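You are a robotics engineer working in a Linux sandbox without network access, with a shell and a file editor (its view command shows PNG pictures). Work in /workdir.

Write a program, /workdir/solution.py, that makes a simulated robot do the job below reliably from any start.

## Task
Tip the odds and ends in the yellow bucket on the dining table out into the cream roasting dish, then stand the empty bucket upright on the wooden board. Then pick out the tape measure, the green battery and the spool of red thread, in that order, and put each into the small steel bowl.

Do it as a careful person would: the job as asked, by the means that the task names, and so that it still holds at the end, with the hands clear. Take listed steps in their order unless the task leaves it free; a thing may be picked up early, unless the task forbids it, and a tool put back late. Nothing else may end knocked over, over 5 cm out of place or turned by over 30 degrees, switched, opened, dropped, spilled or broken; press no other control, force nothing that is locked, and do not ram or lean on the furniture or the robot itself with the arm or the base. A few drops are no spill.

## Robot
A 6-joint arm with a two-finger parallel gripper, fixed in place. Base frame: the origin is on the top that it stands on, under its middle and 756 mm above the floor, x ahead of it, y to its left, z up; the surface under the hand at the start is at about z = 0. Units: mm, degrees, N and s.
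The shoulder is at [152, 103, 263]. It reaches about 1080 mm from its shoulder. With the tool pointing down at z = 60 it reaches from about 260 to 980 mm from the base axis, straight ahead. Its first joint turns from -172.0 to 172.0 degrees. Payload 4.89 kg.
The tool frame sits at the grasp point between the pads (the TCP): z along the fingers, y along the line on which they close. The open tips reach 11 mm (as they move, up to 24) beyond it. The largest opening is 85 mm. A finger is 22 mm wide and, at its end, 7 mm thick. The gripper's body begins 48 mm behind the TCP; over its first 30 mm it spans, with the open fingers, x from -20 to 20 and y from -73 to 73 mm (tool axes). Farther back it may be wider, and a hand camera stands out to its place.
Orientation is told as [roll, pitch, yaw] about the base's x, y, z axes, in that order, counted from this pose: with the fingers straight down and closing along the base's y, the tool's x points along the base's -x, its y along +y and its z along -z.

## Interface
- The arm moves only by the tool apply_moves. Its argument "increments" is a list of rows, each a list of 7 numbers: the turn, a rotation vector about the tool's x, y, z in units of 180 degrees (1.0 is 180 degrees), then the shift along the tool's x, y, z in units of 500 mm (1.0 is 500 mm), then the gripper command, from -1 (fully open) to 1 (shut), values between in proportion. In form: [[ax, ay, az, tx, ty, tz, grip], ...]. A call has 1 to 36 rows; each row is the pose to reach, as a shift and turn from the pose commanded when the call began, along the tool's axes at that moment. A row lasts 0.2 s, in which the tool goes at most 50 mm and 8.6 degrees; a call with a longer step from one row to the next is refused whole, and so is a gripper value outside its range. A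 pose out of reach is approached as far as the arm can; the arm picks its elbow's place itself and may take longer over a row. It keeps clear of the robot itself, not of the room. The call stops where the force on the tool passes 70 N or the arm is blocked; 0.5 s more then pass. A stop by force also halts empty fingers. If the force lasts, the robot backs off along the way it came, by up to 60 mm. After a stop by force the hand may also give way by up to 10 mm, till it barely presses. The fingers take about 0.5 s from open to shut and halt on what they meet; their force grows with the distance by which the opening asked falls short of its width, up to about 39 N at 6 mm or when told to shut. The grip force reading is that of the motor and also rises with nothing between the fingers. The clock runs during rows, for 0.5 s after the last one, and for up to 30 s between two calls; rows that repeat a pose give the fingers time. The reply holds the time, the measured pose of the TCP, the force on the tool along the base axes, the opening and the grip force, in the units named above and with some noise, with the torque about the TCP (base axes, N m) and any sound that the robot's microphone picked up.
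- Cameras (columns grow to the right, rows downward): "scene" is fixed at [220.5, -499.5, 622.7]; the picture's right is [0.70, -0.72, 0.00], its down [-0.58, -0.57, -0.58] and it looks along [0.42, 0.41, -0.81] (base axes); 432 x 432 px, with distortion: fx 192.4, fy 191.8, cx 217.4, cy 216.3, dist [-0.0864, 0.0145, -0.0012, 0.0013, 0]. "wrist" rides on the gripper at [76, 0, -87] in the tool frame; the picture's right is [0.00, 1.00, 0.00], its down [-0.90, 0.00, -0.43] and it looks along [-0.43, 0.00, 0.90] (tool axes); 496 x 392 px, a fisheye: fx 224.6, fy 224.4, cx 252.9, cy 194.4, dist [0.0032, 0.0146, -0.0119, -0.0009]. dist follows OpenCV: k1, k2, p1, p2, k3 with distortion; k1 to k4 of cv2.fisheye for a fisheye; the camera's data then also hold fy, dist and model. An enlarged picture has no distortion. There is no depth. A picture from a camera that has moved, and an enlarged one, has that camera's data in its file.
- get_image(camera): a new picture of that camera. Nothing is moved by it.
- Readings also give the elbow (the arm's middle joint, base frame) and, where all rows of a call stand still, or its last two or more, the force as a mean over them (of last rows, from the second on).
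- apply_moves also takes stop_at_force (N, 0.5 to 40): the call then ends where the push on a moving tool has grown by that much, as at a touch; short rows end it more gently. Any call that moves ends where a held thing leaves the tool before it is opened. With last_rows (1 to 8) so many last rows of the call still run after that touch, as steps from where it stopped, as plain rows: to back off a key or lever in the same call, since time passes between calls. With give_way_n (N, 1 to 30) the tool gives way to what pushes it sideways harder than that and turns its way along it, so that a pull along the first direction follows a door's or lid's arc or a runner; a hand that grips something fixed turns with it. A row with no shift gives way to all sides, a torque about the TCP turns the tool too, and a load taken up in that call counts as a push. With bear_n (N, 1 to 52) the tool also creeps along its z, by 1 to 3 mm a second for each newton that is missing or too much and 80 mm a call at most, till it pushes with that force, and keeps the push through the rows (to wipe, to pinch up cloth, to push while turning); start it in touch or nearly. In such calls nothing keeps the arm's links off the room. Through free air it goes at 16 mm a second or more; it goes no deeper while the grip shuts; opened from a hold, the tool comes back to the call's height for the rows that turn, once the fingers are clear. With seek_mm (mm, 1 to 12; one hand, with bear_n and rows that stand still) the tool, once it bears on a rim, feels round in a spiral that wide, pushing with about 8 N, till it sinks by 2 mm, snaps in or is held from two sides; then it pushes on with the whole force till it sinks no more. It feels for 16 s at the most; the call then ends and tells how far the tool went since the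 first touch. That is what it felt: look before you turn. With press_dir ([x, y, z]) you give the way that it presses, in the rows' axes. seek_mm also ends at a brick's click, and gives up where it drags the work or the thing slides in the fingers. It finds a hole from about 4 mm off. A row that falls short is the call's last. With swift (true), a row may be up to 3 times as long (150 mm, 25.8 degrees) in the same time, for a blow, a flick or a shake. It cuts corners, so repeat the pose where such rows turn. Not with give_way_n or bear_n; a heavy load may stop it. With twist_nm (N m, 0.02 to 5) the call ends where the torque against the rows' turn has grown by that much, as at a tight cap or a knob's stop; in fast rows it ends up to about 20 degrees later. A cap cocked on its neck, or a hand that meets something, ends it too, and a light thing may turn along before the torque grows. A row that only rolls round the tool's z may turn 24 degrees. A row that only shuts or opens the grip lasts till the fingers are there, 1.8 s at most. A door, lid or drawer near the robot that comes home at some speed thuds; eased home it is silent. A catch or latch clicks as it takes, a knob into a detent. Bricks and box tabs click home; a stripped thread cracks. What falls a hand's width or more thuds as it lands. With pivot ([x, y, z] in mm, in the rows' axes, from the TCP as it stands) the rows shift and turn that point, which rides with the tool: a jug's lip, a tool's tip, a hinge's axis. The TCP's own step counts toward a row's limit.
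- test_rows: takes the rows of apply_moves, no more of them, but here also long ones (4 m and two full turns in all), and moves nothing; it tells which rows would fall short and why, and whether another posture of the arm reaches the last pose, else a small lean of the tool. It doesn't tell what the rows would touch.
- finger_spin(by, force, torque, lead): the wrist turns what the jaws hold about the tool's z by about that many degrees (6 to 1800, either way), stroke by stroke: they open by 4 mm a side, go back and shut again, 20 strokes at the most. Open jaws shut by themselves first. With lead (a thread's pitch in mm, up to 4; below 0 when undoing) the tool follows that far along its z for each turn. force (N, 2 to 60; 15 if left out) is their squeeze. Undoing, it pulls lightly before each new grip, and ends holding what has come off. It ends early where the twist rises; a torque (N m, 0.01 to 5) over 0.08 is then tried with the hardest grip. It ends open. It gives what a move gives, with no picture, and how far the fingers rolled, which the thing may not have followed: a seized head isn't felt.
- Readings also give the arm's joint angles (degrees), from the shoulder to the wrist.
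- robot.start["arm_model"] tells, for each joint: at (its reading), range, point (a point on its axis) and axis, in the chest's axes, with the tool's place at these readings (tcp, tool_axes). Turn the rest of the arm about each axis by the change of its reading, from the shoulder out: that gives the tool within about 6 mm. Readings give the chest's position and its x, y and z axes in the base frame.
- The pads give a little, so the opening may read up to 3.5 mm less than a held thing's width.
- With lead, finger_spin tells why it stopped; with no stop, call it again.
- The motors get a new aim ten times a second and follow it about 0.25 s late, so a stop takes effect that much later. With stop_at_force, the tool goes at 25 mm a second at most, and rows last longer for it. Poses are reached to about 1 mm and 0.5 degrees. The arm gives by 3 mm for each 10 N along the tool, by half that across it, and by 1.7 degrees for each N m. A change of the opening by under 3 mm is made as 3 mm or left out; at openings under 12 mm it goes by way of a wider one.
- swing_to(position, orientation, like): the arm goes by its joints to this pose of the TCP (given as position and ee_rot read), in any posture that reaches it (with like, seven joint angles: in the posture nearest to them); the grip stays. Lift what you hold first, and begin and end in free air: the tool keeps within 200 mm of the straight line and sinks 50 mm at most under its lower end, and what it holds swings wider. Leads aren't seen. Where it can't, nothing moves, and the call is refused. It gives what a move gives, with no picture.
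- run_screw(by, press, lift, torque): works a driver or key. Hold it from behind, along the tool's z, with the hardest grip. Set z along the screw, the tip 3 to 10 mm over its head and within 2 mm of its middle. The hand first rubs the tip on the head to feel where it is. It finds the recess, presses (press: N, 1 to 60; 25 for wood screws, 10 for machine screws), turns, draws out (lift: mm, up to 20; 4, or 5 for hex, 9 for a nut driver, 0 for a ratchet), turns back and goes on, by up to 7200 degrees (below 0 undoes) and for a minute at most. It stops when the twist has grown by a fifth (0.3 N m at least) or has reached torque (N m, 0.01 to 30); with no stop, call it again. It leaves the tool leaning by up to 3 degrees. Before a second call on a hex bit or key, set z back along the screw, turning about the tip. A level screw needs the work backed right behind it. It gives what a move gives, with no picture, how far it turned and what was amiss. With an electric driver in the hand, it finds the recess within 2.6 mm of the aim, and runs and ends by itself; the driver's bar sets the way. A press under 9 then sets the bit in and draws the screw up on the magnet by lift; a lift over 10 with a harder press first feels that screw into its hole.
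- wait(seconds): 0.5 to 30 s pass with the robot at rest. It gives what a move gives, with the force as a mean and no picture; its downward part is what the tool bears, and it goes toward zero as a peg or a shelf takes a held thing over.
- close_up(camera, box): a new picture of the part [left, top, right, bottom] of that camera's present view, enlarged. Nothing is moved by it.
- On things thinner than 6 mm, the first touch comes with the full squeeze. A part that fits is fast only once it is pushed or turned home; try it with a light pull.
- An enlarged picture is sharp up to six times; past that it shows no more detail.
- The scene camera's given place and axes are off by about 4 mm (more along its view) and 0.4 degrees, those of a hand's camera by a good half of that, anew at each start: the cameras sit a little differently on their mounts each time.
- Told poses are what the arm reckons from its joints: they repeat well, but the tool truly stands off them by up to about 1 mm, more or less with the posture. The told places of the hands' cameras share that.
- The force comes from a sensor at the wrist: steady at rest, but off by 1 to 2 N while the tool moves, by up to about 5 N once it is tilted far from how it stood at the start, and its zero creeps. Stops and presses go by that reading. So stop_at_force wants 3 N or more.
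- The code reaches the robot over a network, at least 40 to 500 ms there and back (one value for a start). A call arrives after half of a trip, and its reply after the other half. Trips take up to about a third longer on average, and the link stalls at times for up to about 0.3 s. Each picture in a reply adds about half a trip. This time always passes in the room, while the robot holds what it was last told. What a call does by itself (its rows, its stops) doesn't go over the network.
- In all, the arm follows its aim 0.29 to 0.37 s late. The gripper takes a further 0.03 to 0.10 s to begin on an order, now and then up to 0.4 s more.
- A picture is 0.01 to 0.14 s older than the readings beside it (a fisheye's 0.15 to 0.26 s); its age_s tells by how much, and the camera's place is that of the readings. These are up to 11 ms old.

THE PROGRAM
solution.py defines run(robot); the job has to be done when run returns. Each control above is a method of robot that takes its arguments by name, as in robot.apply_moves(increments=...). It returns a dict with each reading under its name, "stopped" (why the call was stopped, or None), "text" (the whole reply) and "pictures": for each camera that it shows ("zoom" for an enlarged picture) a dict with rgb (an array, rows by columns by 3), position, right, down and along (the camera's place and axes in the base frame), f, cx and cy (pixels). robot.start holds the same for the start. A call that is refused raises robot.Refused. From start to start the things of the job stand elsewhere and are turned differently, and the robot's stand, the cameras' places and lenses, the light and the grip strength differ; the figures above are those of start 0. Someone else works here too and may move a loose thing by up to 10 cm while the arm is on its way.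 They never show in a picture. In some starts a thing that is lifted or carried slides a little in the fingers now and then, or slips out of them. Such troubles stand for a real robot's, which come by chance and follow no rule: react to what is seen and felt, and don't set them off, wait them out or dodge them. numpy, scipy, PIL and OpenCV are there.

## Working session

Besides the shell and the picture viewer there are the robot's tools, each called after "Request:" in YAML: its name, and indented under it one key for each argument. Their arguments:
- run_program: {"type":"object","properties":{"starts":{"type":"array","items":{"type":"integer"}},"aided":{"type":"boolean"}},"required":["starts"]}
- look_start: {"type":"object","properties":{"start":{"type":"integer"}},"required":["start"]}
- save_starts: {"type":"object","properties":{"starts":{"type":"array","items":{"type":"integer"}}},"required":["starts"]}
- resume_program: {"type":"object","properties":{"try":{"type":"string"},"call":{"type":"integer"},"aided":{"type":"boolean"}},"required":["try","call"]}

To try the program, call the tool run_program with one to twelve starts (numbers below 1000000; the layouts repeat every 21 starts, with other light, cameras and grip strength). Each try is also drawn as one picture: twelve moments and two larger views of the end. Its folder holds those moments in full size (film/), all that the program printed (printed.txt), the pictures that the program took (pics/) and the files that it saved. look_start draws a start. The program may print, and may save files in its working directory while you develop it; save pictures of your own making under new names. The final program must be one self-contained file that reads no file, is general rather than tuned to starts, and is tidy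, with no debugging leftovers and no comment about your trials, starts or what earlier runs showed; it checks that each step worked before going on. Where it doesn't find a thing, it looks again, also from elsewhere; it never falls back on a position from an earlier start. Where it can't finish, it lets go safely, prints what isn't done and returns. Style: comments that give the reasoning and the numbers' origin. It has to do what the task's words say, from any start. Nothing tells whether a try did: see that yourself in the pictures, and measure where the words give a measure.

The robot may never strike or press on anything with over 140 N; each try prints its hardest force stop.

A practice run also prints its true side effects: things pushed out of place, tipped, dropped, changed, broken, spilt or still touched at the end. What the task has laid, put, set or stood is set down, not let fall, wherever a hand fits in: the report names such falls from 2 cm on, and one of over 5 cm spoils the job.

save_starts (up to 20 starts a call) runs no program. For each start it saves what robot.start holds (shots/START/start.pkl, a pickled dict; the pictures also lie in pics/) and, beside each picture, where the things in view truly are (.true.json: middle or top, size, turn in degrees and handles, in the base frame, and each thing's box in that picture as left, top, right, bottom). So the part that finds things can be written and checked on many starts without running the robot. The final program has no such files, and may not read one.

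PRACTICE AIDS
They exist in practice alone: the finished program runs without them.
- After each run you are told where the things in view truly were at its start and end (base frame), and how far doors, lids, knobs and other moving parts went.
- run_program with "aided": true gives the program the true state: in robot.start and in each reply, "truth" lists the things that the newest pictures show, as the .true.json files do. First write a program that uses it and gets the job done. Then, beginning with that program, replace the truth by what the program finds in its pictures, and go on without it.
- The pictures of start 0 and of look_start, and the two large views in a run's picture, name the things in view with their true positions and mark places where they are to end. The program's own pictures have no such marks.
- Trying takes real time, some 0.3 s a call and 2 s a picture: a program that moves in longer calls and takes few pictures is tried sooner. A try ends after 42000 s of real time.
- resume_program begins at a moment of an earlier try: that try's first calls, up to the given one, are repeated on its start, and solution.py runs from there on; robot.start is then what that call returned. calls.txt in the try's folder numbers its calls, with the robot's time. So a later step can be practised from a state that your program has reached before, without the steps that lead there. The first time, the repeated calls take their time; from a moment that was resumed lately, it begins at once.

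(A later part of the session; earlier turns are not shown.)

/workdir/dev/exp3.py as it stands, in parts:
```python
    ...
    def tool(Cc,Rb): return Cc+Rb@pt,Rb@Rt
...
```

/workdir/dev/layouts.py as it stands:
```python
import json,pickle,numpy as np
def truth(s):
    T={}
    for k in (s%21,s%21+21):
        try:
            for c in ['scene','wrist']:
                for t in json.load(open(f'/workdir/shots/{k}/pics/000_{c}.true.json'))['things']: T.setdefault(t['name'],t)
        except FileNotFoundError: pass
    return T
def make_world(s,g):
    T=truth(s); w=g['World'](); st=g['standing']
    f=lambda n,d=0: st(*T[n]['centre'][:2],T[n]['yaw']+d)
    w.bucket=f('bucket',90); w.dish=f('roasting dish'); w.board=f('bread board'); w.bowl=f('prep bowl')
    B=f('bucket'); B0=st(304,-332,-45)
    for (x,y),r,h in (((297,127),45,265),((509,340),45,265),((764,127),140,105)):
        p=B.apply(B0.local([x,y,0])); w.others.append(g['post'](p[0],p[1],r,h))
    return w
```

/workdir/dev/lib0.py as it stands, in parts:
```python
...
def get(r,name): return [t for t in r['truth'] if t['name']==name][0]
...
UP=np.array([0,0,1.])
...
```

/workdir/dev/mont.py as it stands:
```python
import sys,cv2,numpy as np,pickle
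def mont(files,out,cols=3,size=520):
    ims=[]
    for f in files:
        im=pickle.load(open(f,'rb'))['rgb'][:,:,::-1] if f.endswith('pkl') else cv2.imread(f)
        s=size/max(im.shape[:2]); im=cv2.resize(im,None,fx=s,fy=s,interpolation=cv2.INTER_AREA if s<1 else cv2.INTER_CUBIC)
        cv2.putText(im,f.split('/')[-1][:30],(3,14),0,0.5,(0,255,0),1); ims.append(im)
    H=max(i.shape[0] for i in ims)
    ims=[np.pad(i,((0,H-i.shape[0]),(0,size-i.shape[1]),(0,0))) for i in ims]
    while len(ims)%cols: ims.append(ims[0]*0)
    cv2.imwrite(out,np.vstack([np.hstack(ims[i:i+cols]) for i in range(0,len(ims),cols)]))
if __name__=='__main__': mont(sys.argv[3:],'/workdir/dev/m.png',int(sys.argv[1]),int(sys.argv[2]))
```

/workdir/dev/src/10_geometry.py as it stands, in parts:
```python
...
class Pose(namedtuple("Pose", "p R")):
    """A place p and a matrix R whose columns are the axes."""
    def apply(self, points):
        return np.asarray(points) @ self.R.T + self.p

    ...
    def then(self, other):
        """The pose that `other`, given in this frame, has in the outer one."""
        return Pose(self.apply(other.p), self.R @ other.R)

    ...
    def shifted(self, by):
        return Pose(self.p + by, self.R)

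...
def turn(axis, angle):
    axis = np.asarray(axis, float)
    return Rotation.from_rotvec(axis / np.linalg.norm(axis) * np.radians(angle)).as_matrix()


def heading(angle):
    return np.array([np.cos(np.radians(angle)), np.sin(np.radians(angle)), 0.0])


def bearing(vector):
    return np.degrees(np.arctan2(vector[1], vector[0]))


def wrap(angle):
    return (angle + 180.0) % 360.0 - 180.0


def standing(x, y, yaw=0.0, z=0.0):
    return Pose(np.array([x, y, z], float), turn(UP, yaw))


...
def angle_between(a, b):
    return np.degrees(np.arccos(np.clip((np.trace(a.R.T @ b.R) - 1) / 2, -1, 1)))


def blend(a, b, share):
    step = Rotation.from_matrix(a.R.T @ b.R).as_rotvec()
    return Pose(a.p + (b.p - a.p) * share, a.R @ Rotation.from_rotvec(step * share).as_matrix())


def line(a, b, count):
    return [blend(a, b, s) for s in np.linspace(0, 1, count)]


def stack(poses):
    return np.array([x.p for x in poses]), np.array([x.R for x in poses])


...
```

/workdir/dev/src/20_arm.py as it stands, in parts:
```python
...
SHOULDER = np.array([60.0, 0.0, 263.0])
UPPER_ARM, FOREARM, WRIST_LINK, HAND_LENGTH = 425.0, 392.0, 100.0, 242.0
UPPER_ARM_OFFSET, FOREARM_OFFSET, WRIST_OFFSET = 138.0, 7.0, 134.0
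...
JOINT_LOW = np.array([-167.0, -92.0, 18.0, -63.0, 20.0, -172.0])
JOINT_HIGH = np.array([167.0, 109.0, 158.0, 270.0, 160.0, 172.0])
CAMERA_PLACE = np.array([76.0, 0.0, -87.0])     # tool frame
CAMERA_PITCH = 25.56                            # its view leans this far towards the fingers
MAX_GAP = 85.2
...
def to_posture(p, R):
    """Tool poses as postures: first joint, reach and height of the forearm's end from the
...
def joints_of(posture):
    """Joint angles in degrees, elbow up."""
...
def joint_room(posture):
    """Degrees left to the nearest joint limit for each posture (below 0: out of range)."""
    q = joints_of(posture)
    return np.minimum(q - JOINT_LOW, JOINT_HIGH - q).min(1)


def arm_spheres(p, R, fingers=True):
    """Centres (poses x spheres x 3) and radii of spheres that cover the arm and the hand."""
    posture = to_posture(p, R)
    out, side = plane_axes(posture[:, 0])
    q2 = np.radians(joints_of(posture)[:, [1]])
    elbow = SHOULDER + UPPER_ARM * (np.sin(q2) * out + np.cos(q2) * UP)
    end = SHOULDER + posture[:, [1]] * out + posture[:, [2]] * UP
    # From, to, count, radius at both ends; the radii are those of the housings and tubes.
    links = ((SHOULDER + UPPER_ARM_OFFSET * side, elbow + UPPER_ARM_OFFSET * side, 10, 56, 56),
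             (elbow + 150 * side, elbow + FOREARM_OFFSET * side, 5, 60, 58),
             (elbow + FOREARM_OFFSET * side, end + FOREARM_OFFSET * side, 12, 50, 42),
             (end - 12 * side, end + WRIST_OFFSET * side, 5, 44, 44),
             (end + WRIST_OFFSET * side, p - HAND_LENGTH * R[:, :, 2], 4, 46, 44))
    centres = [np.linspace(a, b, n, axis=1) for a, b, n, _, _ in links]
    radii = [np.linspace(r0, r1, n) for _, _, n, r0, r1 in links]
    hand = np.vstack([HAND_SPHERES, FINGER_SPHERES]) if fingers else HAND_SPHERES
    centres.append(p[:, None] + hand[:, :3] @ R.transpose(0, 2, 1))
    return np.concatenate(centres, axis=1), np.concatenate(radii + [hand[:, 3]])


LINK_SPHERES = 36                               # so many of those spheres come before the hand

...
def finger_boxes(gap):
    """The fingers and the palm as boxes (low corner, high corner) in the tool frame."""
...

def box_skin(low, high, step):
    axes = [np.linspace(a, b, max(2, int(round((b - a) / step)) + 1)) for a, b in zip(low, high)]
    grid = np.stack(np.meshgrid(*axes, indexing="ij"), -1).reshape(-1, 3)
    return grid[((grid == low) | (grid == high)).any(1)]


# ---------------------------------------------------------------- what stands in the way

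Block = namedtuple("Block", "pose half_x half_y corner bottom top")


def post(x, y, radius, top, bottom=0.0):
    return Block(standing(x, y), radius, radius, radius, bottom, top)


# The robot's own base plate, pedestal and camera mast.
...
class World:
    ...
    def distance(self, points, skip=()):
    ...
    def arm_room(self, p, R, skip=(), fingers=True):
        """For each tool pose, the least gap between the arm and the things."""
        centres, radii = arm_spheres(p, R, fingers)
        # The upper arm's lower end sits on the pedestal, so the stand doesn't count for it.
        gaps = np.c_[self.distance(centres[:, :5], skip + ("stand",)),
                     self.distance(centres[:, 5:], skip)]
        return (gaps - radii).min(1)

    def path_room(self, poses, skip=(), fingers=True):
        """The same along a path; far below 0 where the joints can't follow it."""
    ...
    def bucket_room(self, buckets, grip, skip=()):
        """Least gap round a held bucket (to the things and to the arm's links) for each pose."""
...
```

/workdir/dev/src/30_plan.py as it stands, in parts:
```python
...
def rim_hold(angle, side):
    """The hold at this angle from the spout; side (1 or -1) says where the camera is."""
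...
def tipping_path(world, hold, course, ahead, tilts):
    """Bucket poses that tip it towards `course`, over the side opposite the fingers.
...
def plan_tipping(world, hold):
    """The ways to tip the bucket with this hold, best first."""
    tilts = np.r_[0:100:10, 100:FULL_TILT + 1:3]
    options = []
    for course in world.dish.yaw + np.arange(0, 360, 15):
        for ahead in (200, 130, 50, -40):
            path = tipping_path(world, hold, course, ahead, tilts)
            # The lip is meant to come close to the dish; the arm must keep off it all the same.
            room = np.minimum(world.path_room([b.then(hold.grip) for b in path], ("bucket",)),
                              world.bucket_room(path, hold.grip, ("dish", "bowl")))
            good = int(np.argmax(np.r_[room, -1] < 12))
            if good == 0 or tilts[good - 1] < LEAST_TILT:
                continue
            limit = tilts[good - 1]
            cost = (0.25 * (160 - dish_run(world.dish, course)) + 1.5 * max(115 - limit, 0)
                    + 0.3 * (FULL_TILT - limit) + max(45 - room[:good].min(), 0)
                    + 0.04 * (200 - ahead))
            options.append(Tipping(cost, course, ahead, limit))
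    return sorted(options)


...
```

```bash
cd /workdir && cat > dev/t2.py <<'E'
import time,sys
sys.path.insert(0,'dev'); import layouts
for f in ['00_head','10_geometry','20_arm','30_plan']: exec(open(f'/workdir/dev/src/{f}.py').read())
for s in range(21):
    w=layouts.make_world(s,globals()); b0=w.bucket
    out=[]
    for off in (-35,0,35):
        w.bucket=standing(*w.board.apply([0,off,0])[:2],0,16)
        P=[(lean,c_,y,Pose(w.bowl.p+[0,0,45],turn(np.cross(heading(c_),UP),lean)@turn(UP,y)@FINGERS_DOWN)) for lean in (0,10,20,30,40) for c_ in range(0,360,15) for y in range(0,360,30)]
        p,R=stack([x[3] for x in P]); room=np.where(joint_room(to_posture(p,R))<0,-99,w.arm_room(p,R,('bowl',),False)); k=room.argmax()
        c,r=arm_spheres(p[[k]],R[[k]],False); g=(w.distance(c,('bowl','stand'))-r)[0]; j=g.argmin()
        wb=w.bucket; w.bucket=None; g2=(w.distance(c,('bowl','stand'))-r)[0]; w.bucket=wb
        out.append('%d(l%d c%d s%d nob %d)'%(room[k],P[k][0],wrap(P[k][1]-bearing(w.bowl.p-SHOULDER)),j,g2.min()))
    print(s,'bucket',b0.p[:2].round(),round(b0.yaw),'board',w.board.p[:2].round(),round(w.board.yaw),'bowl',w.bowl.p[:2].round(),'dish',w.dish.p[:2].round(),out)
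E
python3 dev/t2.py
```

```text
0 bucket [ 304. -332.] 45 board [523. -71.] 45 bowl [ 893. -133.] dish [ 642. -495.] ['16(l30 c84 s22 nob 16)', '22(l20 c69 s3 nob 22)', '25(l20 c54 s3 nob 25)']
1 bucket [ 340. -297.] 45 board [559. -35.] 45 bowl [1030. -232.] dish [ 706. -469.] ['-3(l40 c28 s18 nob 37)', '-4(l40 c13 s18 nob 33)', '-3(l40 c13 s6 nob 33)']
2 bucket [ 269. -297.] 45 board [488. -35.] 45 bowl [ 766. -187.] dish [ 552. -552.] ['24(l10 c149 s1 nob 24)', '26(l0 c14 s1 nob 26)', '28(l10 c-60 s2 nob 28)']
3 bucket [ 670. -450.] 180 board [ 330. -480.] 180 bowl [ 347. -181.] dish [487.  80.] ['77(l10 c-87 s43 nob 82)', '92(l10 c-177 s45 nob 92)', '92(l10 c122 s45 nob 92)']
4 bucket [ 304. -262.] 45 board [523.   0.] 45 bowl [ 896. -309.] dish [ 702. -459.] ['62(l20 c35 s2 nob 62)', '60(l30 c5 s5 nob 61)', '47(l30 c5 s5 nob 59)']
5 bucket [ 304. -332.] 45 board [523. -71.] 45 bowl [ 839. -304.] dish [ 587. -587.] ['27(l40 c51 s2 nob 27)', '27(l40 c51 s2 nob 27)', '27(l40 c51 s2 nob 27)']
6 bucket [ 304. -262.] 45 board [523.   0.] 45 bowl [ 890. -257.] dish [ 644. -467.] ['64(l40 c47 s1 nob 64)', '63(l30 c47 s5 nob 64)', '57(l30 c2 s5 nob 59)']
7 bucket [ 304. -332.] 45 board [523. -71.] 45 bowl [ 918. -236.] dish [ 620. -503.] ['17(l30 c45 s2 nob 17)', '19(l20 c15 s3 nob 19)', '20(l30 c15 s2 nob 20)']
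8 bucket [ 304. -262.] 45 board [523.   0.] 45 bowl [ 820. -309.] dish [ 647. -539.] ['68(l40 c82 s1 nob 68)', '67(l40 c37 s1 nob 67)', '67(l30 c37 s1 nob 67)']
9 bucket [ 304. -332.] 45 board [523. -71.] 45 bowl [ 899. -243.] dish [ 663. -523.] ['20(l30 c46 s2 nob 20)', '21(l20 c16 s2 nob 21)', '22(l20 c1 s2 nob 22)']
10 bucket [ 304. -262.] 45 board [523.   0.] 45 bowl [1001. -116.] dish [ 587. -516.] ['10(l40 c52 s19 nob 45)', '21(l30 c37 s6 nob 41)', '22(l30 c7 s19 nob 38)']
11 bucket [ 304. -262.] 45 board [523.   0.] 45 bowl [ 985. -303.] dish [ 694. -518.] ['21(l40 c3 s6 nob 51)', '11(l40 c3 s6 nob 51)', '4(l40 c3 s5 nob 51)']
12 bucket [ 339. -297.] 45 board [559. -35.] 45 bowl [ 791. -278.] dish [ 608. -518.] ['72(l30 c80 s2 nob 72)', '74(l30 c65 s2 nob 74)', '74(l30 c50 s2 nob 74)']
13 bucket [ 304. -332.] 45 board [523. -71.] 45 bowl [ 969. -202.] dish [ 643. -371.] ['2(l40 c57 s20 nob 6)', '9(l40 c42 s3 nob 9)', '9(l40 c27 s3 nob 9)']
14 bucket [ 304. -262.] 45 board [523.   0.] 45 bowl [ 973. -125.] dish [ 637. -478.] ['26(l40 c52 s20 nob 51)', '34(l30 c37 s20 nob 48)', '35(l30 c22 s5 nob 47)']
15 bucket [ 304. -262.] 45 board [523.   0.] 45 bowl [ 994. -136.] dish [ 680. -486.] ['21(l40 c53 s19 nob 48)', '23(l30 c38 s6 nob 44)', '26(l30 c8 s5 nob 41)']
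16 bucket [ 340. -297.] 45 board [559. -35.] 45 bowl [ 818. -412.] dish [ 690. -580.] ['69(l20 c-1 s2 nob 69)', '69(l20 c-1 s2 nob 69)', '69(l20 c-1 s2 nob 69)']
17 bucket [ 340. -297.] 45 board [559. -35.] 45 bowl [ 934. -278.] dish [ 700. -522.] ['61(l40 c47 s7 nob 61)', '57(l30 c32 s3 nob 57)', '53(l30 c2 s6 nob 53)']
18 bucket [ 340. -297.] 45 board [559. -35.] 45 bowl [ 928. -118.] dish [ 672. -466.] ['22(l40 c82 s20 nob 44)', '39(l40 c67 s20 nob 51)', '49(l30 c67 s3 nob 49)']
19 bucket [ 304. -332.] 45 board [523. -71.] 45 bowl [ 752. -289.] dish [ 587. -587.] ['31(l20 c97 s1 nob 31)', '33(l10 c67 s32 nob 34)', '35(l10 c22 s2 nob 35)']
20 bucket [ 339. -297.] 45 board [559. -35.] 45 bowl [ 931. -310.] dish [ 638. -477.] ['61(l40 c34 s2 nob 61)', '57(l30 c19 s3 nob 57)', '48(l30 c4 s6 nob 54)']
```

```bash
cd /workdir && python3 - <<'E'
p='dev/src/20_arm.py'; s=open(p).read()
s=s.replace('''elbow + UPPER_ARM_OFFSET * side, 10, 56, 56),
             (elbow + 150 * side, elbow + FOREARM_OFFSET * side, 5, 60, 58),
             (elbow + FOREARM_OFFSET * side, end + FOREARM_OFFSET * side, 12, 50, 42),
             (end - 12 * side, end + WRIST_OFFSET * side, 5, 44, 44),
             (end + WRIST_OFFSET * side, p - HAND_LENGTH * R[:, :, 2], 4, 46, 44))''','''elbow + UPPER_ARM_OFFSET * side, 12, 53, 53),
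             (elbow + 150 * side, elbow + 25 * side, 5, 57, 57),
             (elbow + FOREARM_OFFSET * side, end + FOREARM_OFFSET * side, 14, 42, 41),
             (end - 12 * side, end + WRIST_OFFSET * side, 5, 43, 43),
             (end + WRIST_OFFSET * side, p - HAND_LENGTH * R[:, :, 2], 4, 44, 44))''')
s=s.replace('LINK_SPHERES = 36 ','LINK_SPHERES = 40 ').replace('centres[:, :5]','centres[:, :6]').replace('centres[:, 5:]','centres[:, 6:]')
open(p,'w').write(s)
p='dev/layouts.py'; s=open(p).read()
s=s.replace("(((297,127),45,265),((509,340),45,265),((764,127),140,105))","(((297,127),22,265),((509,340),22,265),((297,127),45,60),((509,340),45,60),((764,127),140,105))")
open(p,'w').write(s)
E
cat > dev/t2.py <<'E'
import time,sys
sys.path.insert(0,'dev'); import layouts
for f in ['00_head','10_geometry','20_arm','30_plan']: exec(open(f'/workdir/dev/src/{f}.py').read())
w=layouts.make_world(16,globals()); print(w.dish.yaw, bearing(w.dish.p-SHOULDER))
for side in (1,-1):
    hold=rim_hold(180,side); tool=w.bucket.then(hold.grip)
    print('side',side,joints_of(to_posture(*stack([tool]))).round())
    tilts=np.r_[0:100:10,100:125:3]
    for course in w.dish.yaw+np.arange(0,360,15):
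        for ahead in (200,50):
            path=tipping_path(w,hold,course,ahead,tilts); T=[b.then(hold.grip) for b in path]
            q=joints_of(to_posture(*stack(T))); bad=(q<JOINT_LOW)|(q>JOINT_HIGH)
            room=np.minimum(w.path_room(T,('bucket',)),w.bucket_room(path,hold.grip,('dish','bowl')))
            if abs(wrap(course-bearing(w.dish.p-SHOULDER)))<100 and side==1: print(round(wrap(course-bearing(w.dish.p-SHOULDER))),ahead,''.join(str(np.argmax(b)+1) if b.any() else ('x' if r<12 else '.') for b,r in zip(bad,room)))
    print(plan_tipping(w,hold)[:3])
E
python3 dev/t2.py
```

```text
-135.0 -42.633752008544214
side 1 [[-86.  -1. 123. 118.  85. 139.]]
-92 200 .333333..3333333333
-92 50 3333333..3333333333
-77 200 3333333333333333333
-77 50 .333333333333333333
-62 200 3333333333333333333
-62 50 ...3333333333333333
-47 200 3333333333333333333
-47 50 ...3333333333333333
-32 200 3333333333333333333
-32 50 ....333333333333333
-17 200 3333333333333333333
-17 50 ....333333333333333
-2 200 3333333333333333333
-2 50 ....333333333333333
13 200 3333333333333333333
13 50 ....333333333333333
28 200 3333333333333333333
28 50 ....333333333333333
43 200 3333333333333333333
43 50 ....333333333333333
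58 200 3333333333333333333
58 50 ...3333333333333333
73 200 3333333333333333333
73 50 6633333333333333333
88 200 3333336.55333333333
88 50 333333..55333333333
[]
side -1 [[-86.  -1. 123. 118.  85. -41.]]
[]
```

```bash
cd /workdir && sed -i 's/if abs(wrap(course-bearing(w.dish.p-SHOULDER)))<100 and side==1/if abs(wrap(course-bearing(w.dish.p-SHOULDER)))>100/; s/for ahead in (200,50)/for ahead in (200,320)/' dev/t2.py && python3 dev/t2.py
```

```text
-135.0 -42.633752008544214
side 1 [[-86.  -1. 123. 118.  85. 139.]]
103 200 .33333...5333333333
103 320 ..333....5333333333
118 200 .33333.......333333
118 320 .............333333
133 200 .33333.............
133 320 ...................
148 200 .3333333...........
148 320 .......3...........
163 200 .333333............
163 320 ...................
178 200 .333333............
178 320 ...................
-167 200 .333333............
-167 320 ...................
-152 200 .333333............
-152 320 ...................
-137 200 .33333.............
-137 320 ...................
-122 200 .3333....5533333333
-122 320 .........5533333333
-107 200 .33333..55333333333
-107 320 ..333...55333333333
[]
side -1 [[-86.  -1. 123. 118.  85. -41.]]
103 200 .33333...5333333333
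103 320 ..333....5333333333
118 200 .33333.......333333
118 320 .............333333
133 200 .33333.............
133 320 ...................
148 200 .3333333...........
148 320 .......3...........
163 200 .333333............
163 320 ...................
178 200 .333333............
178 320 ...................
-167 200 .333333............
-167 320 ...................
-152 200 .333333............
-152 320 ...................
-137 200 .33333.............
-137 320 ...................
-122 200 .3333....5533333333
-122 320 .........5533333333
-107 200 633333..55333333333
-107 320 663336..55333333333
[]
```

```bash
cd /workdir && sed -i 's/for ahead in (200, 130, 50, -40):/for ahead in (240, 320, 160, 400, 50):/; s/+ 0.04 \* (200 - ahead))/+ 0.04 * abs(240 - ahead))/' dev/src/30_plan.py && ls runs runs/007_start0 && python3 dev/mont.py 2 700 runs/007_start0/sur*.pkl
```

```text
runs:
003_start0
004_start0
006_start0
006_start21
006_start42
006_start84
007_start0
008_start0

runs/007_start0:
b0.pkl
b0z.pkl
b1.pkl
b1z.pkl
calls.txt
d0.pkl
d0z.pkl
film
film.png
pics
printed.txt
solution.py
sur0.pkl
sur1.pkl
sur2.pkl
up.pkl
```

View /workdir/dev/m.png

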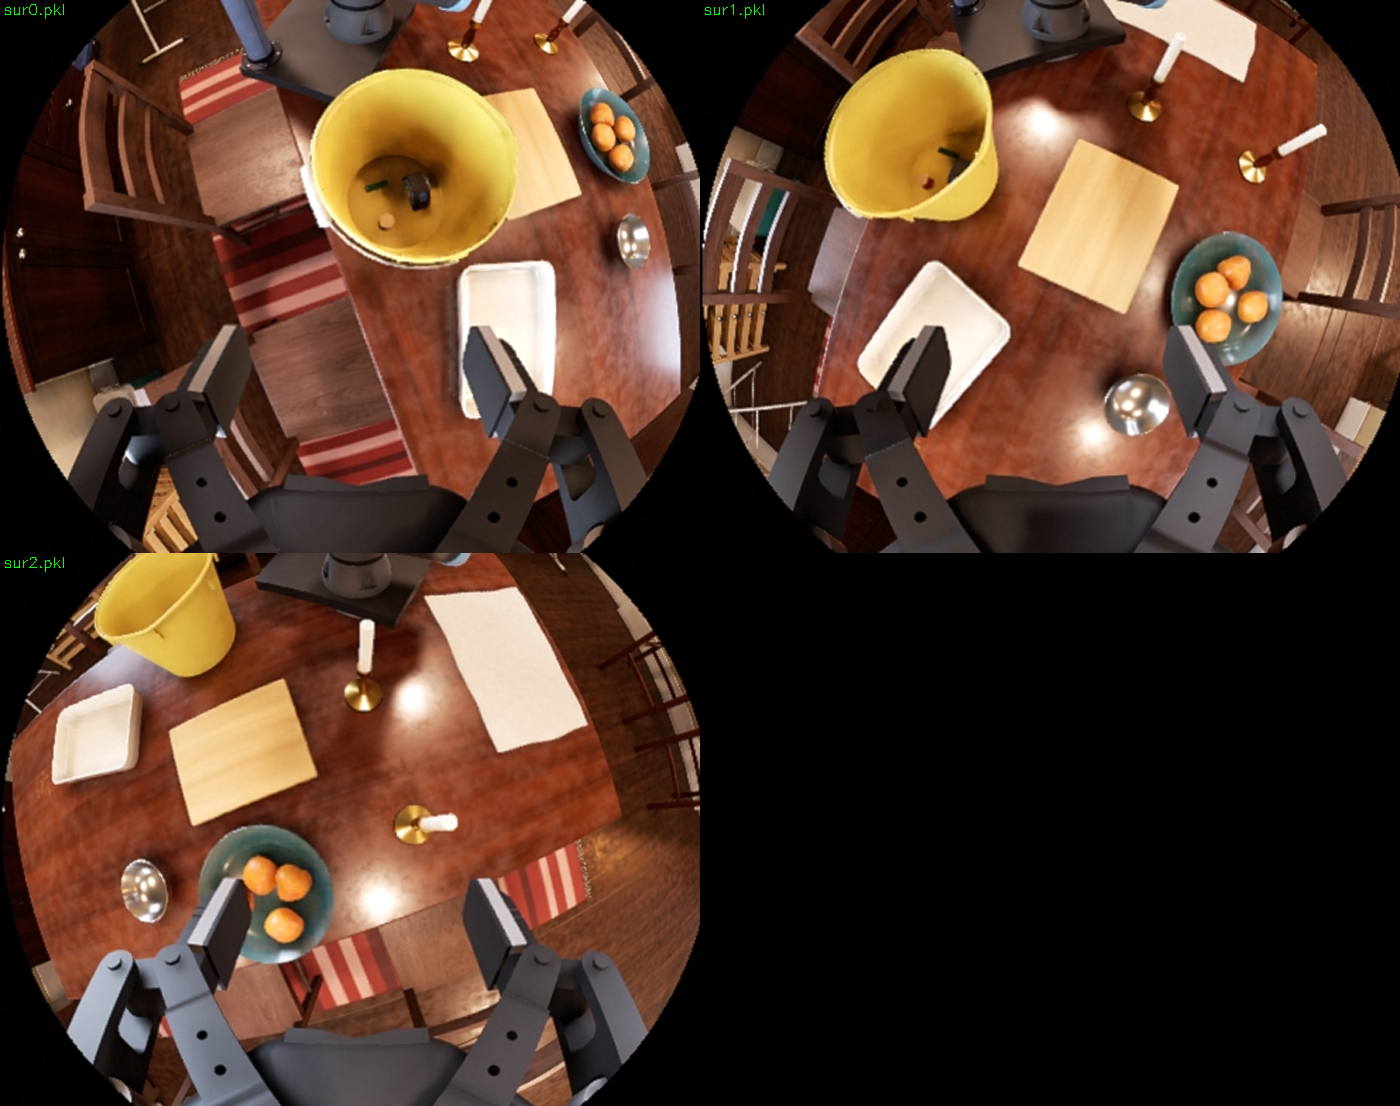

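```bash
cd /workdir && ls runs/008_start0 runs/006_start21 runs/006_start21/pics | tr '\n' ' '; cat dev/exp5.py | head -60; python3 - <<'E'
import pickle
s=pickle.load(open('/workdir/shots/0/start.pkl','rb')); print(s.keys()); print({k:(v if k!='rgb' else v.shape) for k,v in s['pictures']['wrist'].items()})
E
```

```text
runs/006_start21: calls.txt film film.png pics printed.txt s100.pkl s120.pkl s50.pkl s80.pkl send.pkl solution.py w100.pkl w120.pkl w50.pkl w80.pkl w_lift.pkl  runs/006_start21/pics: 000_scene.json 000_scene.png 000_wrist.json 000_wrist.png 003_scene.json 003_scene.png 010_wrist.json 010_wrist.png 017_wrist.json 017_wrist.png 018_scene.json 018_scene.png 022_wrist.json 022_wrist.png 023_scene.json 023_scene.png 026_wrist.json 026_wrist.png 028_scene.json 028_scene.png 031_wrist.json 031_wrist.png 032_scene.json 032_scene.png 037_scene.json 037_scene.png  runs/008_start0: calls.txt film film.png gf-0.2.pkl gf-1.pkl gf0.6.pkl gs-1.pkl pics printed.txt send.pkl solution.py def run(robot):
    a=Arm(robot)
    def go(p,R,**kw):
        a.p,a.R=pose_of(a.r); a.go(p,R,hold=3,**kw)
    go(a.p+[0,0,60],a.R)
    s=a.pic('scene',name='send')
    # gripper facing the scene camera
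    P=np.array([560,-260,420.]); v=s['position']-P; v/=np.linalg.norm(v)
    z=-UP-(-UP@v)*v; z/=np.linalg.norm(z)
    for nm,R in (('f',np.c_[v,np.cross(z,v),z]),('s',np.c_[np.cross(v,z),v,z])):
      for g in ((-1,-0.2,0.6) if nm=='f' else (-1,)):
        go(P,R,grip=g); u,w=project(s,P-50*z)[0]
        p=a.pic('scene',box=[u-55,w-55,u+55,w+55]); p['pose']=pose_of(a.r); p['gap']=a.r['finger_gap']; pickle.dump(p,open(f'g{nm}{g}.pkl','wb'))
dict_keys(['stopped', 'text', 't', 'position', 'ee_rot', 'wrist_force', 'wrist_torque', 'finger_gap', 'grip_force', 'joint angles', 'elbow', 'chest position', 'chest axes', 'pictures', 'arm_model'])
{'position': array([ 398.1, -192. ,  445.5]), 'right': array([-0.0015,  1.    , -0.0025]), 'down': array([0.9021, 0.0024, 0.4314]), 'along': array([ 0.4314, -0.0016, -0.9021]), 'f': 224.6, 'cx': 252.9, 'cy': 194.4, 'fy': 224.4, 'dist': array([ 0.0032,  0.0146, -0.0119, -0.0009]), 'model': 'fisheye', 'age_s': 0.199, 'rgb': (392, 496, 3)}
```

```bash
cd /workdir && python3 dev/mont.py 3 480 runs/006_start21/w_lift.pkl runs/006_start21/w80.pkl runs/006_start21/w120.pkl runs/006_start21/s80.pkl runs/007_start0/b0z.pkl runs/007_start0/d0z.pkl
```

```text
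(no output)
```

View /workdir/dev/m.png

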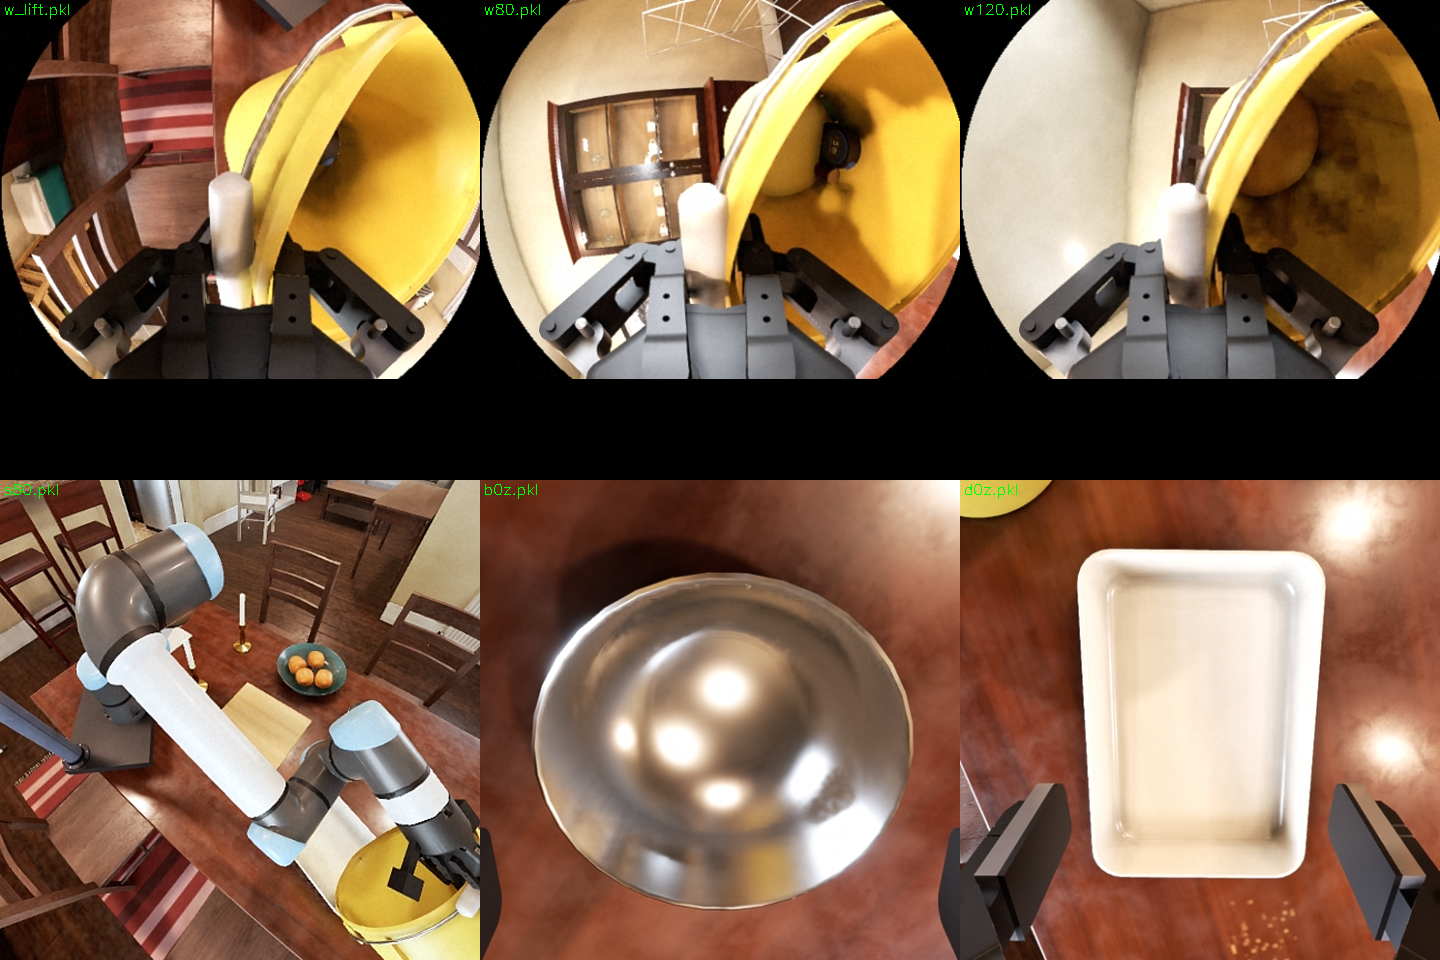

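```bash
cd /workdir && cat > dev/t2.py <<'E'
import time,sys
sys.path.insert(0,'dev'); import layouts
for f in ['00_head','10_geometry','20_arm','30_plan']: exec(open(f'/workdir/dev/src/{f}.py').read())
for s in (0,1,7,10,11,13,14,15,18):
    w=layouts.make_world(s,globals()); b0=w.bucket
    out=[]
    for off in ([0,0],[0,-30],[0,30],[12,0],[-12,0]):
        w.bucket=standing(*w.board.apply(off+[0])[:2],0,16)
        P=[(lean,c_,y,Pose(w.bowl.p+[0,0,35],turn(np.cross(heading(c_),UP),lean)@turn(UP,y)@FINGERS_DOWN)) for lean in (0,10,20,30,40) for c_ in range(0,360,15) for y in range(0,360,30)]
        p,R=stack([x[3] for x in P]); room=np.where(joint_room(to_posture(p,R))<0,-99,w.arm_room(p,R,('bowl',),False)); k=room.argmax()
        out.append('%d %s'%(room[k],[int(room[np.array([x[0] for x in P])==l].max()) for l in (10,20,30)] if off==[0,0] else ''))
    print(s,out)
E
python3 dev/t2.py
```

```text
0 ['33 [27, 28, 32]', '18 ', '39 ', '34 ', '31 ']
1 ['-2 [-99, -99, -5]', '-4 ', '-5 ', '2 ', '-9 ']
7 ['38 [30, 34, 37]', '37 ', '38 ', '38 ', '37 ']
10 ['21 [-9, 13, 21]', '13 ', '20 ', '24 ', '17 ']
11 ['9 [-99, -7, 8]', '16 ', '4 ', '14 ', '7 ']
13 ['19 [4, 12, 17]', '5 ', '24 ', '21 ', '14 ']
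14 ['34 [22, 33, 34]', '29 ', '37 ', '40 ', '30 ']
15 ['22 [-2, 21, 22]', '15 ', '25 ', '26 ', '20 ']
18 ['38 [22, 29, 34]', '24 ', '49 ', '46 ', '32 ']
```

```bash
cd /workdir && cat > dev/src/40_motion.py <<'E'
# ---------------------------------------------------------------- moving

class Stopped(Exception):
    """A move ended early: the arm met something, or what it held has left the fingers."""


class Arm:
    """The robot's controls in terms of poses."""

    def __init__(self, robot):
        self.robot, self.reply = robot, robot.start
        self.opening = MAX_GAP                  # as last asked of the fingers

    @property
    def pose(self):
        R = Rotation.from_euler("xyz", self.reply["ee_rot"], degrees=True).as_matrix()
        return Pose(np.array(self.reply["position"], float), R @ FINGERS_DOWN)

    @property
    def gap(self):
        return float(self.reply["finger_gap"])

    def send(self, poses, **options):
        """One call. Its rows are counted from the measured pose, which cancels the arm's sag."""
        here, grip = self.pose, float(np.clip(1 - 2 * self.opening / MAX_GAP, -1, 1))
        rows = [np.r_[Rotation.from_matrix(here.R.T @ x.R).as_rotvec() / np.pi,
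                      here.local(x.p) / 500, grip].tolist() for x in poses]
        self.reply = self.robot.apply_moves(increments=rows, **options)
        return self.reply["stopped"]

    def follow(self, path, pace=1.0):
        """Goes along the poses at up to pace times 200 mm and 35 degrees a second."""
        path = [self.pose] + list(path)
        lengths = [max(np.linalg.norm(b.p - a.p) / 40, angle_between(a, b) / 7) / pace + 1e-6
                   for a, b in zip(path, path[1:])]
        marks = np.r_[0, np.cumsum(lengths)]
        # 22 full rows keep a call under half a turn; each call eases in and out and then rests
        # for two rows, so that the arm has caught up before a reading or a picture is taken.
        cuts = np.linspace(0, marks[-1], int(marks[-1] / 22) + 2)
        for begin, end in zip(cuts, cuts[1:]):
            count = int(end - begin) + 4
            speed = np.minimum(np.minimum(np.arange(1, count + 1), np.arange(count, 0, -1)) / 3, 1)
            places = np.interp(begin + (end - begin) * np.cumsum(speed) / speed.sum(), marks,
                               np.arange(len(path))).clip(0, len(path) - 1.000001)
            rows = [blend(path[int(x)], path[int(x) + 1], x % 1) for x in places]
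            if self.send(rows + rows[-1:] * 2):
                raise Stopped(self.reply["stopped"])

    def feel(self, goal, force, step=5.0):
        """Goes straight to goal, `step` mm a row; True if a touch of this force ended it early."""
        start = self.pose
        count = int(max(np.linalg.norm(goal.p - start.p) / step, angle_between(start, goal) / 2)) + 2
        rows = line(start, goal, count)[1:]
        for k in range(0, len(rows), 34):
            part = rows[k:k + 34]
            if self.send(part + part[-1:], stop_at_force=force):
                return True
        return False

    def set_fingers(self, opening):
        self.opening = min(opening, MAX_GAP)
        self.send([self.pose] * 3)

    def withdraw(self, distance, pace=0.6):
        """Backs out along the fingers."""
        self.follow([self.pose.shifted(-distance * self.pose.R[:, 2])], pace)

    def picture(self, camera="wrist"):
        reply = self.robot.get_image(camera=camera)
        return Picture(reply["pictures"][camera], self.pose, self.gap)

    def close_up(self, whole, middle, radius):
        """An enlarged picture of the ball of this radius round `middle`, as `whole` shows it."""
        (u, v), height, width = whole.project(middle), *whole.rgb.shape[:2]
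        half = min(whole.focal[0] * radius / np.linalg.norm(middle - whole.place), 150)
        u, v = np.clip(u, half, width - half), np.clip(v, half, height - half)
        box = [int(x) for x in (u - half, v - half, u + half, v + half)]
        reply = self.robot.close_up(camera="wrist", box=box)
        return Picture(reply["pictures"]["zoom"], self.pose, self.gap)


E
cat > dev/src/50_picture.py <<'E'
# ---------------------------------------------------------------- pictures

class Picture:
    """A picture with its camera model, and which of its pixels the robot itself covers."""

    def __init__(self, data, tool, gap):
        self.rgb = np.asarray(data["rgb"])
        self.place = np.array(data["position"], float)
        self.axes = np.array([data["right"], data["down"], data["along"]], float)
        self.focal = np.array([data["f"], data.get("fy", data["f"])], float)
        self.centre = np.array([data["cx"], data["cy"]], float)
        self.fisheye = np.array(data["dist"], float) if data.get("model") == "fisheye" else None
        self.clear = np.ones(self.rgb.shape[:2], bool)
        if self.fisheye is not None:
            # The lens shows nothing beyond 64 degrees from its axis.
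            rows, columns = np.indices(self.clear.shape)
            self.clear &= np.hypot(columns - self.centre[0], rows - self.centre[1]) < 1.07 * self.focal[0]
        for low, high in np.r_[finger_boxes(gap), LINK_BOXES]:
            self.clear &= ~self.cover(tool.apply(box_skin(low - 2, high + 2, 15)))

    def project(self, points):
        """Pixels of points; those behind the camera land far outside the picture."""
        local = (np.asarray(points) - self.place) @ self.axes.T
        across = np.maximum(np.hypot(local[..., 0], local[..., 1]), 1e-9)
        angle = np.arctan2(across, local[..., 2])
        if self.fisheye is None:
            spread = np.tan(np.minimum(angle, 1.5))
        else:
            bend = np.polyval(np.r_[self.fisheye[::-1], 1], np.minimum(angle, 1.2) ** 2)
            spread = angle * bend
        return self.centre + self.focal * local[..., :2] * (spread / across)[..., None]

    def rays(self, pixels):
        """Unit directions in the base frame through these pixels."""
        offset = (np.asarray(pixels, float) - self.centre) / self.focal
        spread = np.maximum(np.linalg.norm(offset, axis=-1, keepdims=True), 1e-9)
        angle = np.arctan(spread)
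        for _ in range(0 if self.fisheye is None else 5):
            angle = spread / np.polyval(np.r_[self.fisheye[::-1], 1], np.minimum(angle, 1.2) ** 2)
        return np.concatenate([offset / spread * np.sin(angle), np.cos(angle)], -1) @ self.axes

    def cover(self, points):
        """Mask of the pixels that the convex body round these points takes up."""
        mask = np.zeros(self.rgb.shape[:2], np.uint8)
        outline = cv2.convexHull((self.project(points) * 8).astype(np.int32))
        return cv2.fillConvexPoly(mask, outline, 1, shift=3) > 0

    def sample(self, image, points, clear=None):
        """The image's values where the points show; NaN where they are hidden or out of view."""
        pixels = self.project(points)
        where = [pixels[..., 1], pixels[..., 0]]
        known = np.where(self.clear if clear is None else clear, image, np.nan)
        return ndimage.map_coordinates(known, where, order=1, cval=np.nan)


E
python3 - <<'E'
p='/workdir/dev/src/20_arm.py'; s=open(p).read()
s=s.replace('''def box_skin(''','''# What else of the hand its camera sees: the links between the palm and the fingers.
LINK_BOXES = np.array([([-20, 10, -80], [20, 75, -35]), ([-20, -75, -80], [20, -10, -35])], float)


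def box_skin(''')
open(p,'w').write(s)
E
cat > dev/load.py <<'E'
import glob,sys,pickle,time,json
sys.path.insert(0,'/workdir/dev')
for f in sorted(glob.glob('/workdir/dev/src/[0-9]*.py')): exec(compile(open(f).read(),f,'exec'))
L=lambda f: pickle.load(open(f,'rb'))
def tool_of(d):
    # tool pose from a wrist picture's camera
    A=np.array([d['right'],d['down'],d['along']]).T
    c,s=np.cos(np.radians(CAMERA_PITCH)),np.sin(np.radians(CAMERA_PITCH))
    R=A@np.array([[0,1,0],[-c,0,-s],[-s,0,c]]); return Pose(d['position']-R@CAMERA_PLACE,R)
def sheet(ims,cols,size,out='/workdir/dev/m.png',labels=None):
    o=[]
    for k,im in enumerate(ims):
        im=np.asarray(im)
        if im.dtype!=np.uint8: im=(np.nan_to_num(im.astype(float)).clip(0,1)*255).astype(np.uint8)
        if im.ndim==2: im=np.dstack([im]*3)
        s=size/max(im.shape[:2]); im=cv2.resize(np.ascontiguousarray(im[:,:,::-1]),None,fx=s,fy=s,interpolation=cv2.INTER_AREA if s<1 else cv2.INTER_CUBIC)
        if labels: cv2.putText(im,str(labels[k]),(3,13),0,0.45,(0,255,0),1)
        o.append(im)
    H=max(i.shape[0] for i in o); W=max(i.shape[1] for i in o)
    o=[np.pad(i,((0,H-i.shape[0]),(0,W-i.shape[1]),(0,0))) for i in o]
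    while len(o)%cols: o.append(o[0]*0)
    cv2.imwrite(out,np.vstack([np.hstack(o[i:i+cols]) for i in range(0,len(o),cols)]))
E
cat > dev/t2.py <<'E'
exec(open('/workdir/dev/load.py').read())
ims=[]
for f,g in (('007_start0/sur1',85.2),('007_start0/d0z',85.2),('006_start21/w_lift',25)):
    d=L('runs/'+f+'.pkl'); t=time.time(); P=Picture(d,tool_of(d if 'z' != f[-1] else L('runs/'+f[:-1]+'.pkl')),g); print(time.time()-t)
    im=P.rgb.copy(); im[~P.clear]=im[~P.clear]//2+np.array([0,90,0],np.uint8); ims.append(im)
    uv=np.array([[10,200],[300,380.]]); print(P.project(P.place+100*P.rays(uv)))
sheet(ims,3,480)
E
python3 dev/t2.py
```

```text
0.016468048095703125
[[ 10.02259095 200.01550397]
 [299.97523714 379.99119643]]
0.0018312931060791016
[[  9.99924704 200.00889425]
 [300.04456254 380.01727309]]
0.010919809341430664
[[ 10.00026652 200.01892607]
 [299.98567293 379.99603637]]
```

View /workdir/dev/m.png

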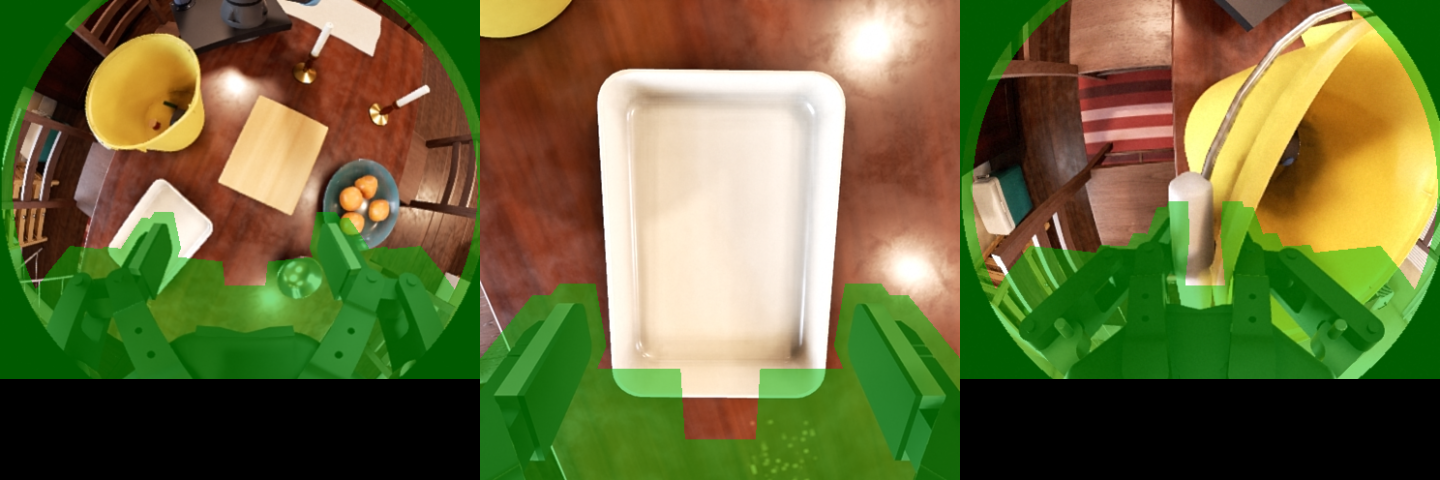

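```bash
cd /workdir && python3 - <<'E'
p='/workdir/dev/src/20_arm.py'; s=open(p).read()
a=s.index('# What else of the hand'); b=s.index('def box_skin(')
s=s[:a]+s[b:]
s=s.replace('''    return grid[((grid == low) | (grid == high)).any(1)]
''','''    return grid[((grid == low) | (grid == high)).any(1)]


def hand_parts(gap):
    """Points of the convex parts of the hand that its own camera sees, in the tool frame."""
    boxes = finger_boxes(gap)
    parts = [box_skin(low - 1, high + 1, 15) for low, high in boxes]
    for knuckle, side in ((parts[-2], 1), (parts[-1], -1)):
        for low, high in (([-20, 6, -75], [20, 20, -65]), ([-15, 40, -95], [15, 66, -75])):
            parts.append(np.vstack([knuckle, box_skin(low, high, 15) * [1, side, 1]]))
    return parts
''')
open(p,'w').write(s)
p='/workdir/dev/src/50_picture.py'; s=open(p).read()
s=s.replace('''        for low, high in np.r_[finger_boxes(gap), LINK_BOXES]:
            self.clear &= ~self.cover(tool.apply(box_skin(low - 2, high + 2, 15)))
''','''        for part in hand_parts(gap):
            self.clear &= ~self.cover(tool.apply(part))
''')
open(p,'w').write(s)
E
python3 dev/t2.py >/dev/null
```

```text
(no output)
```

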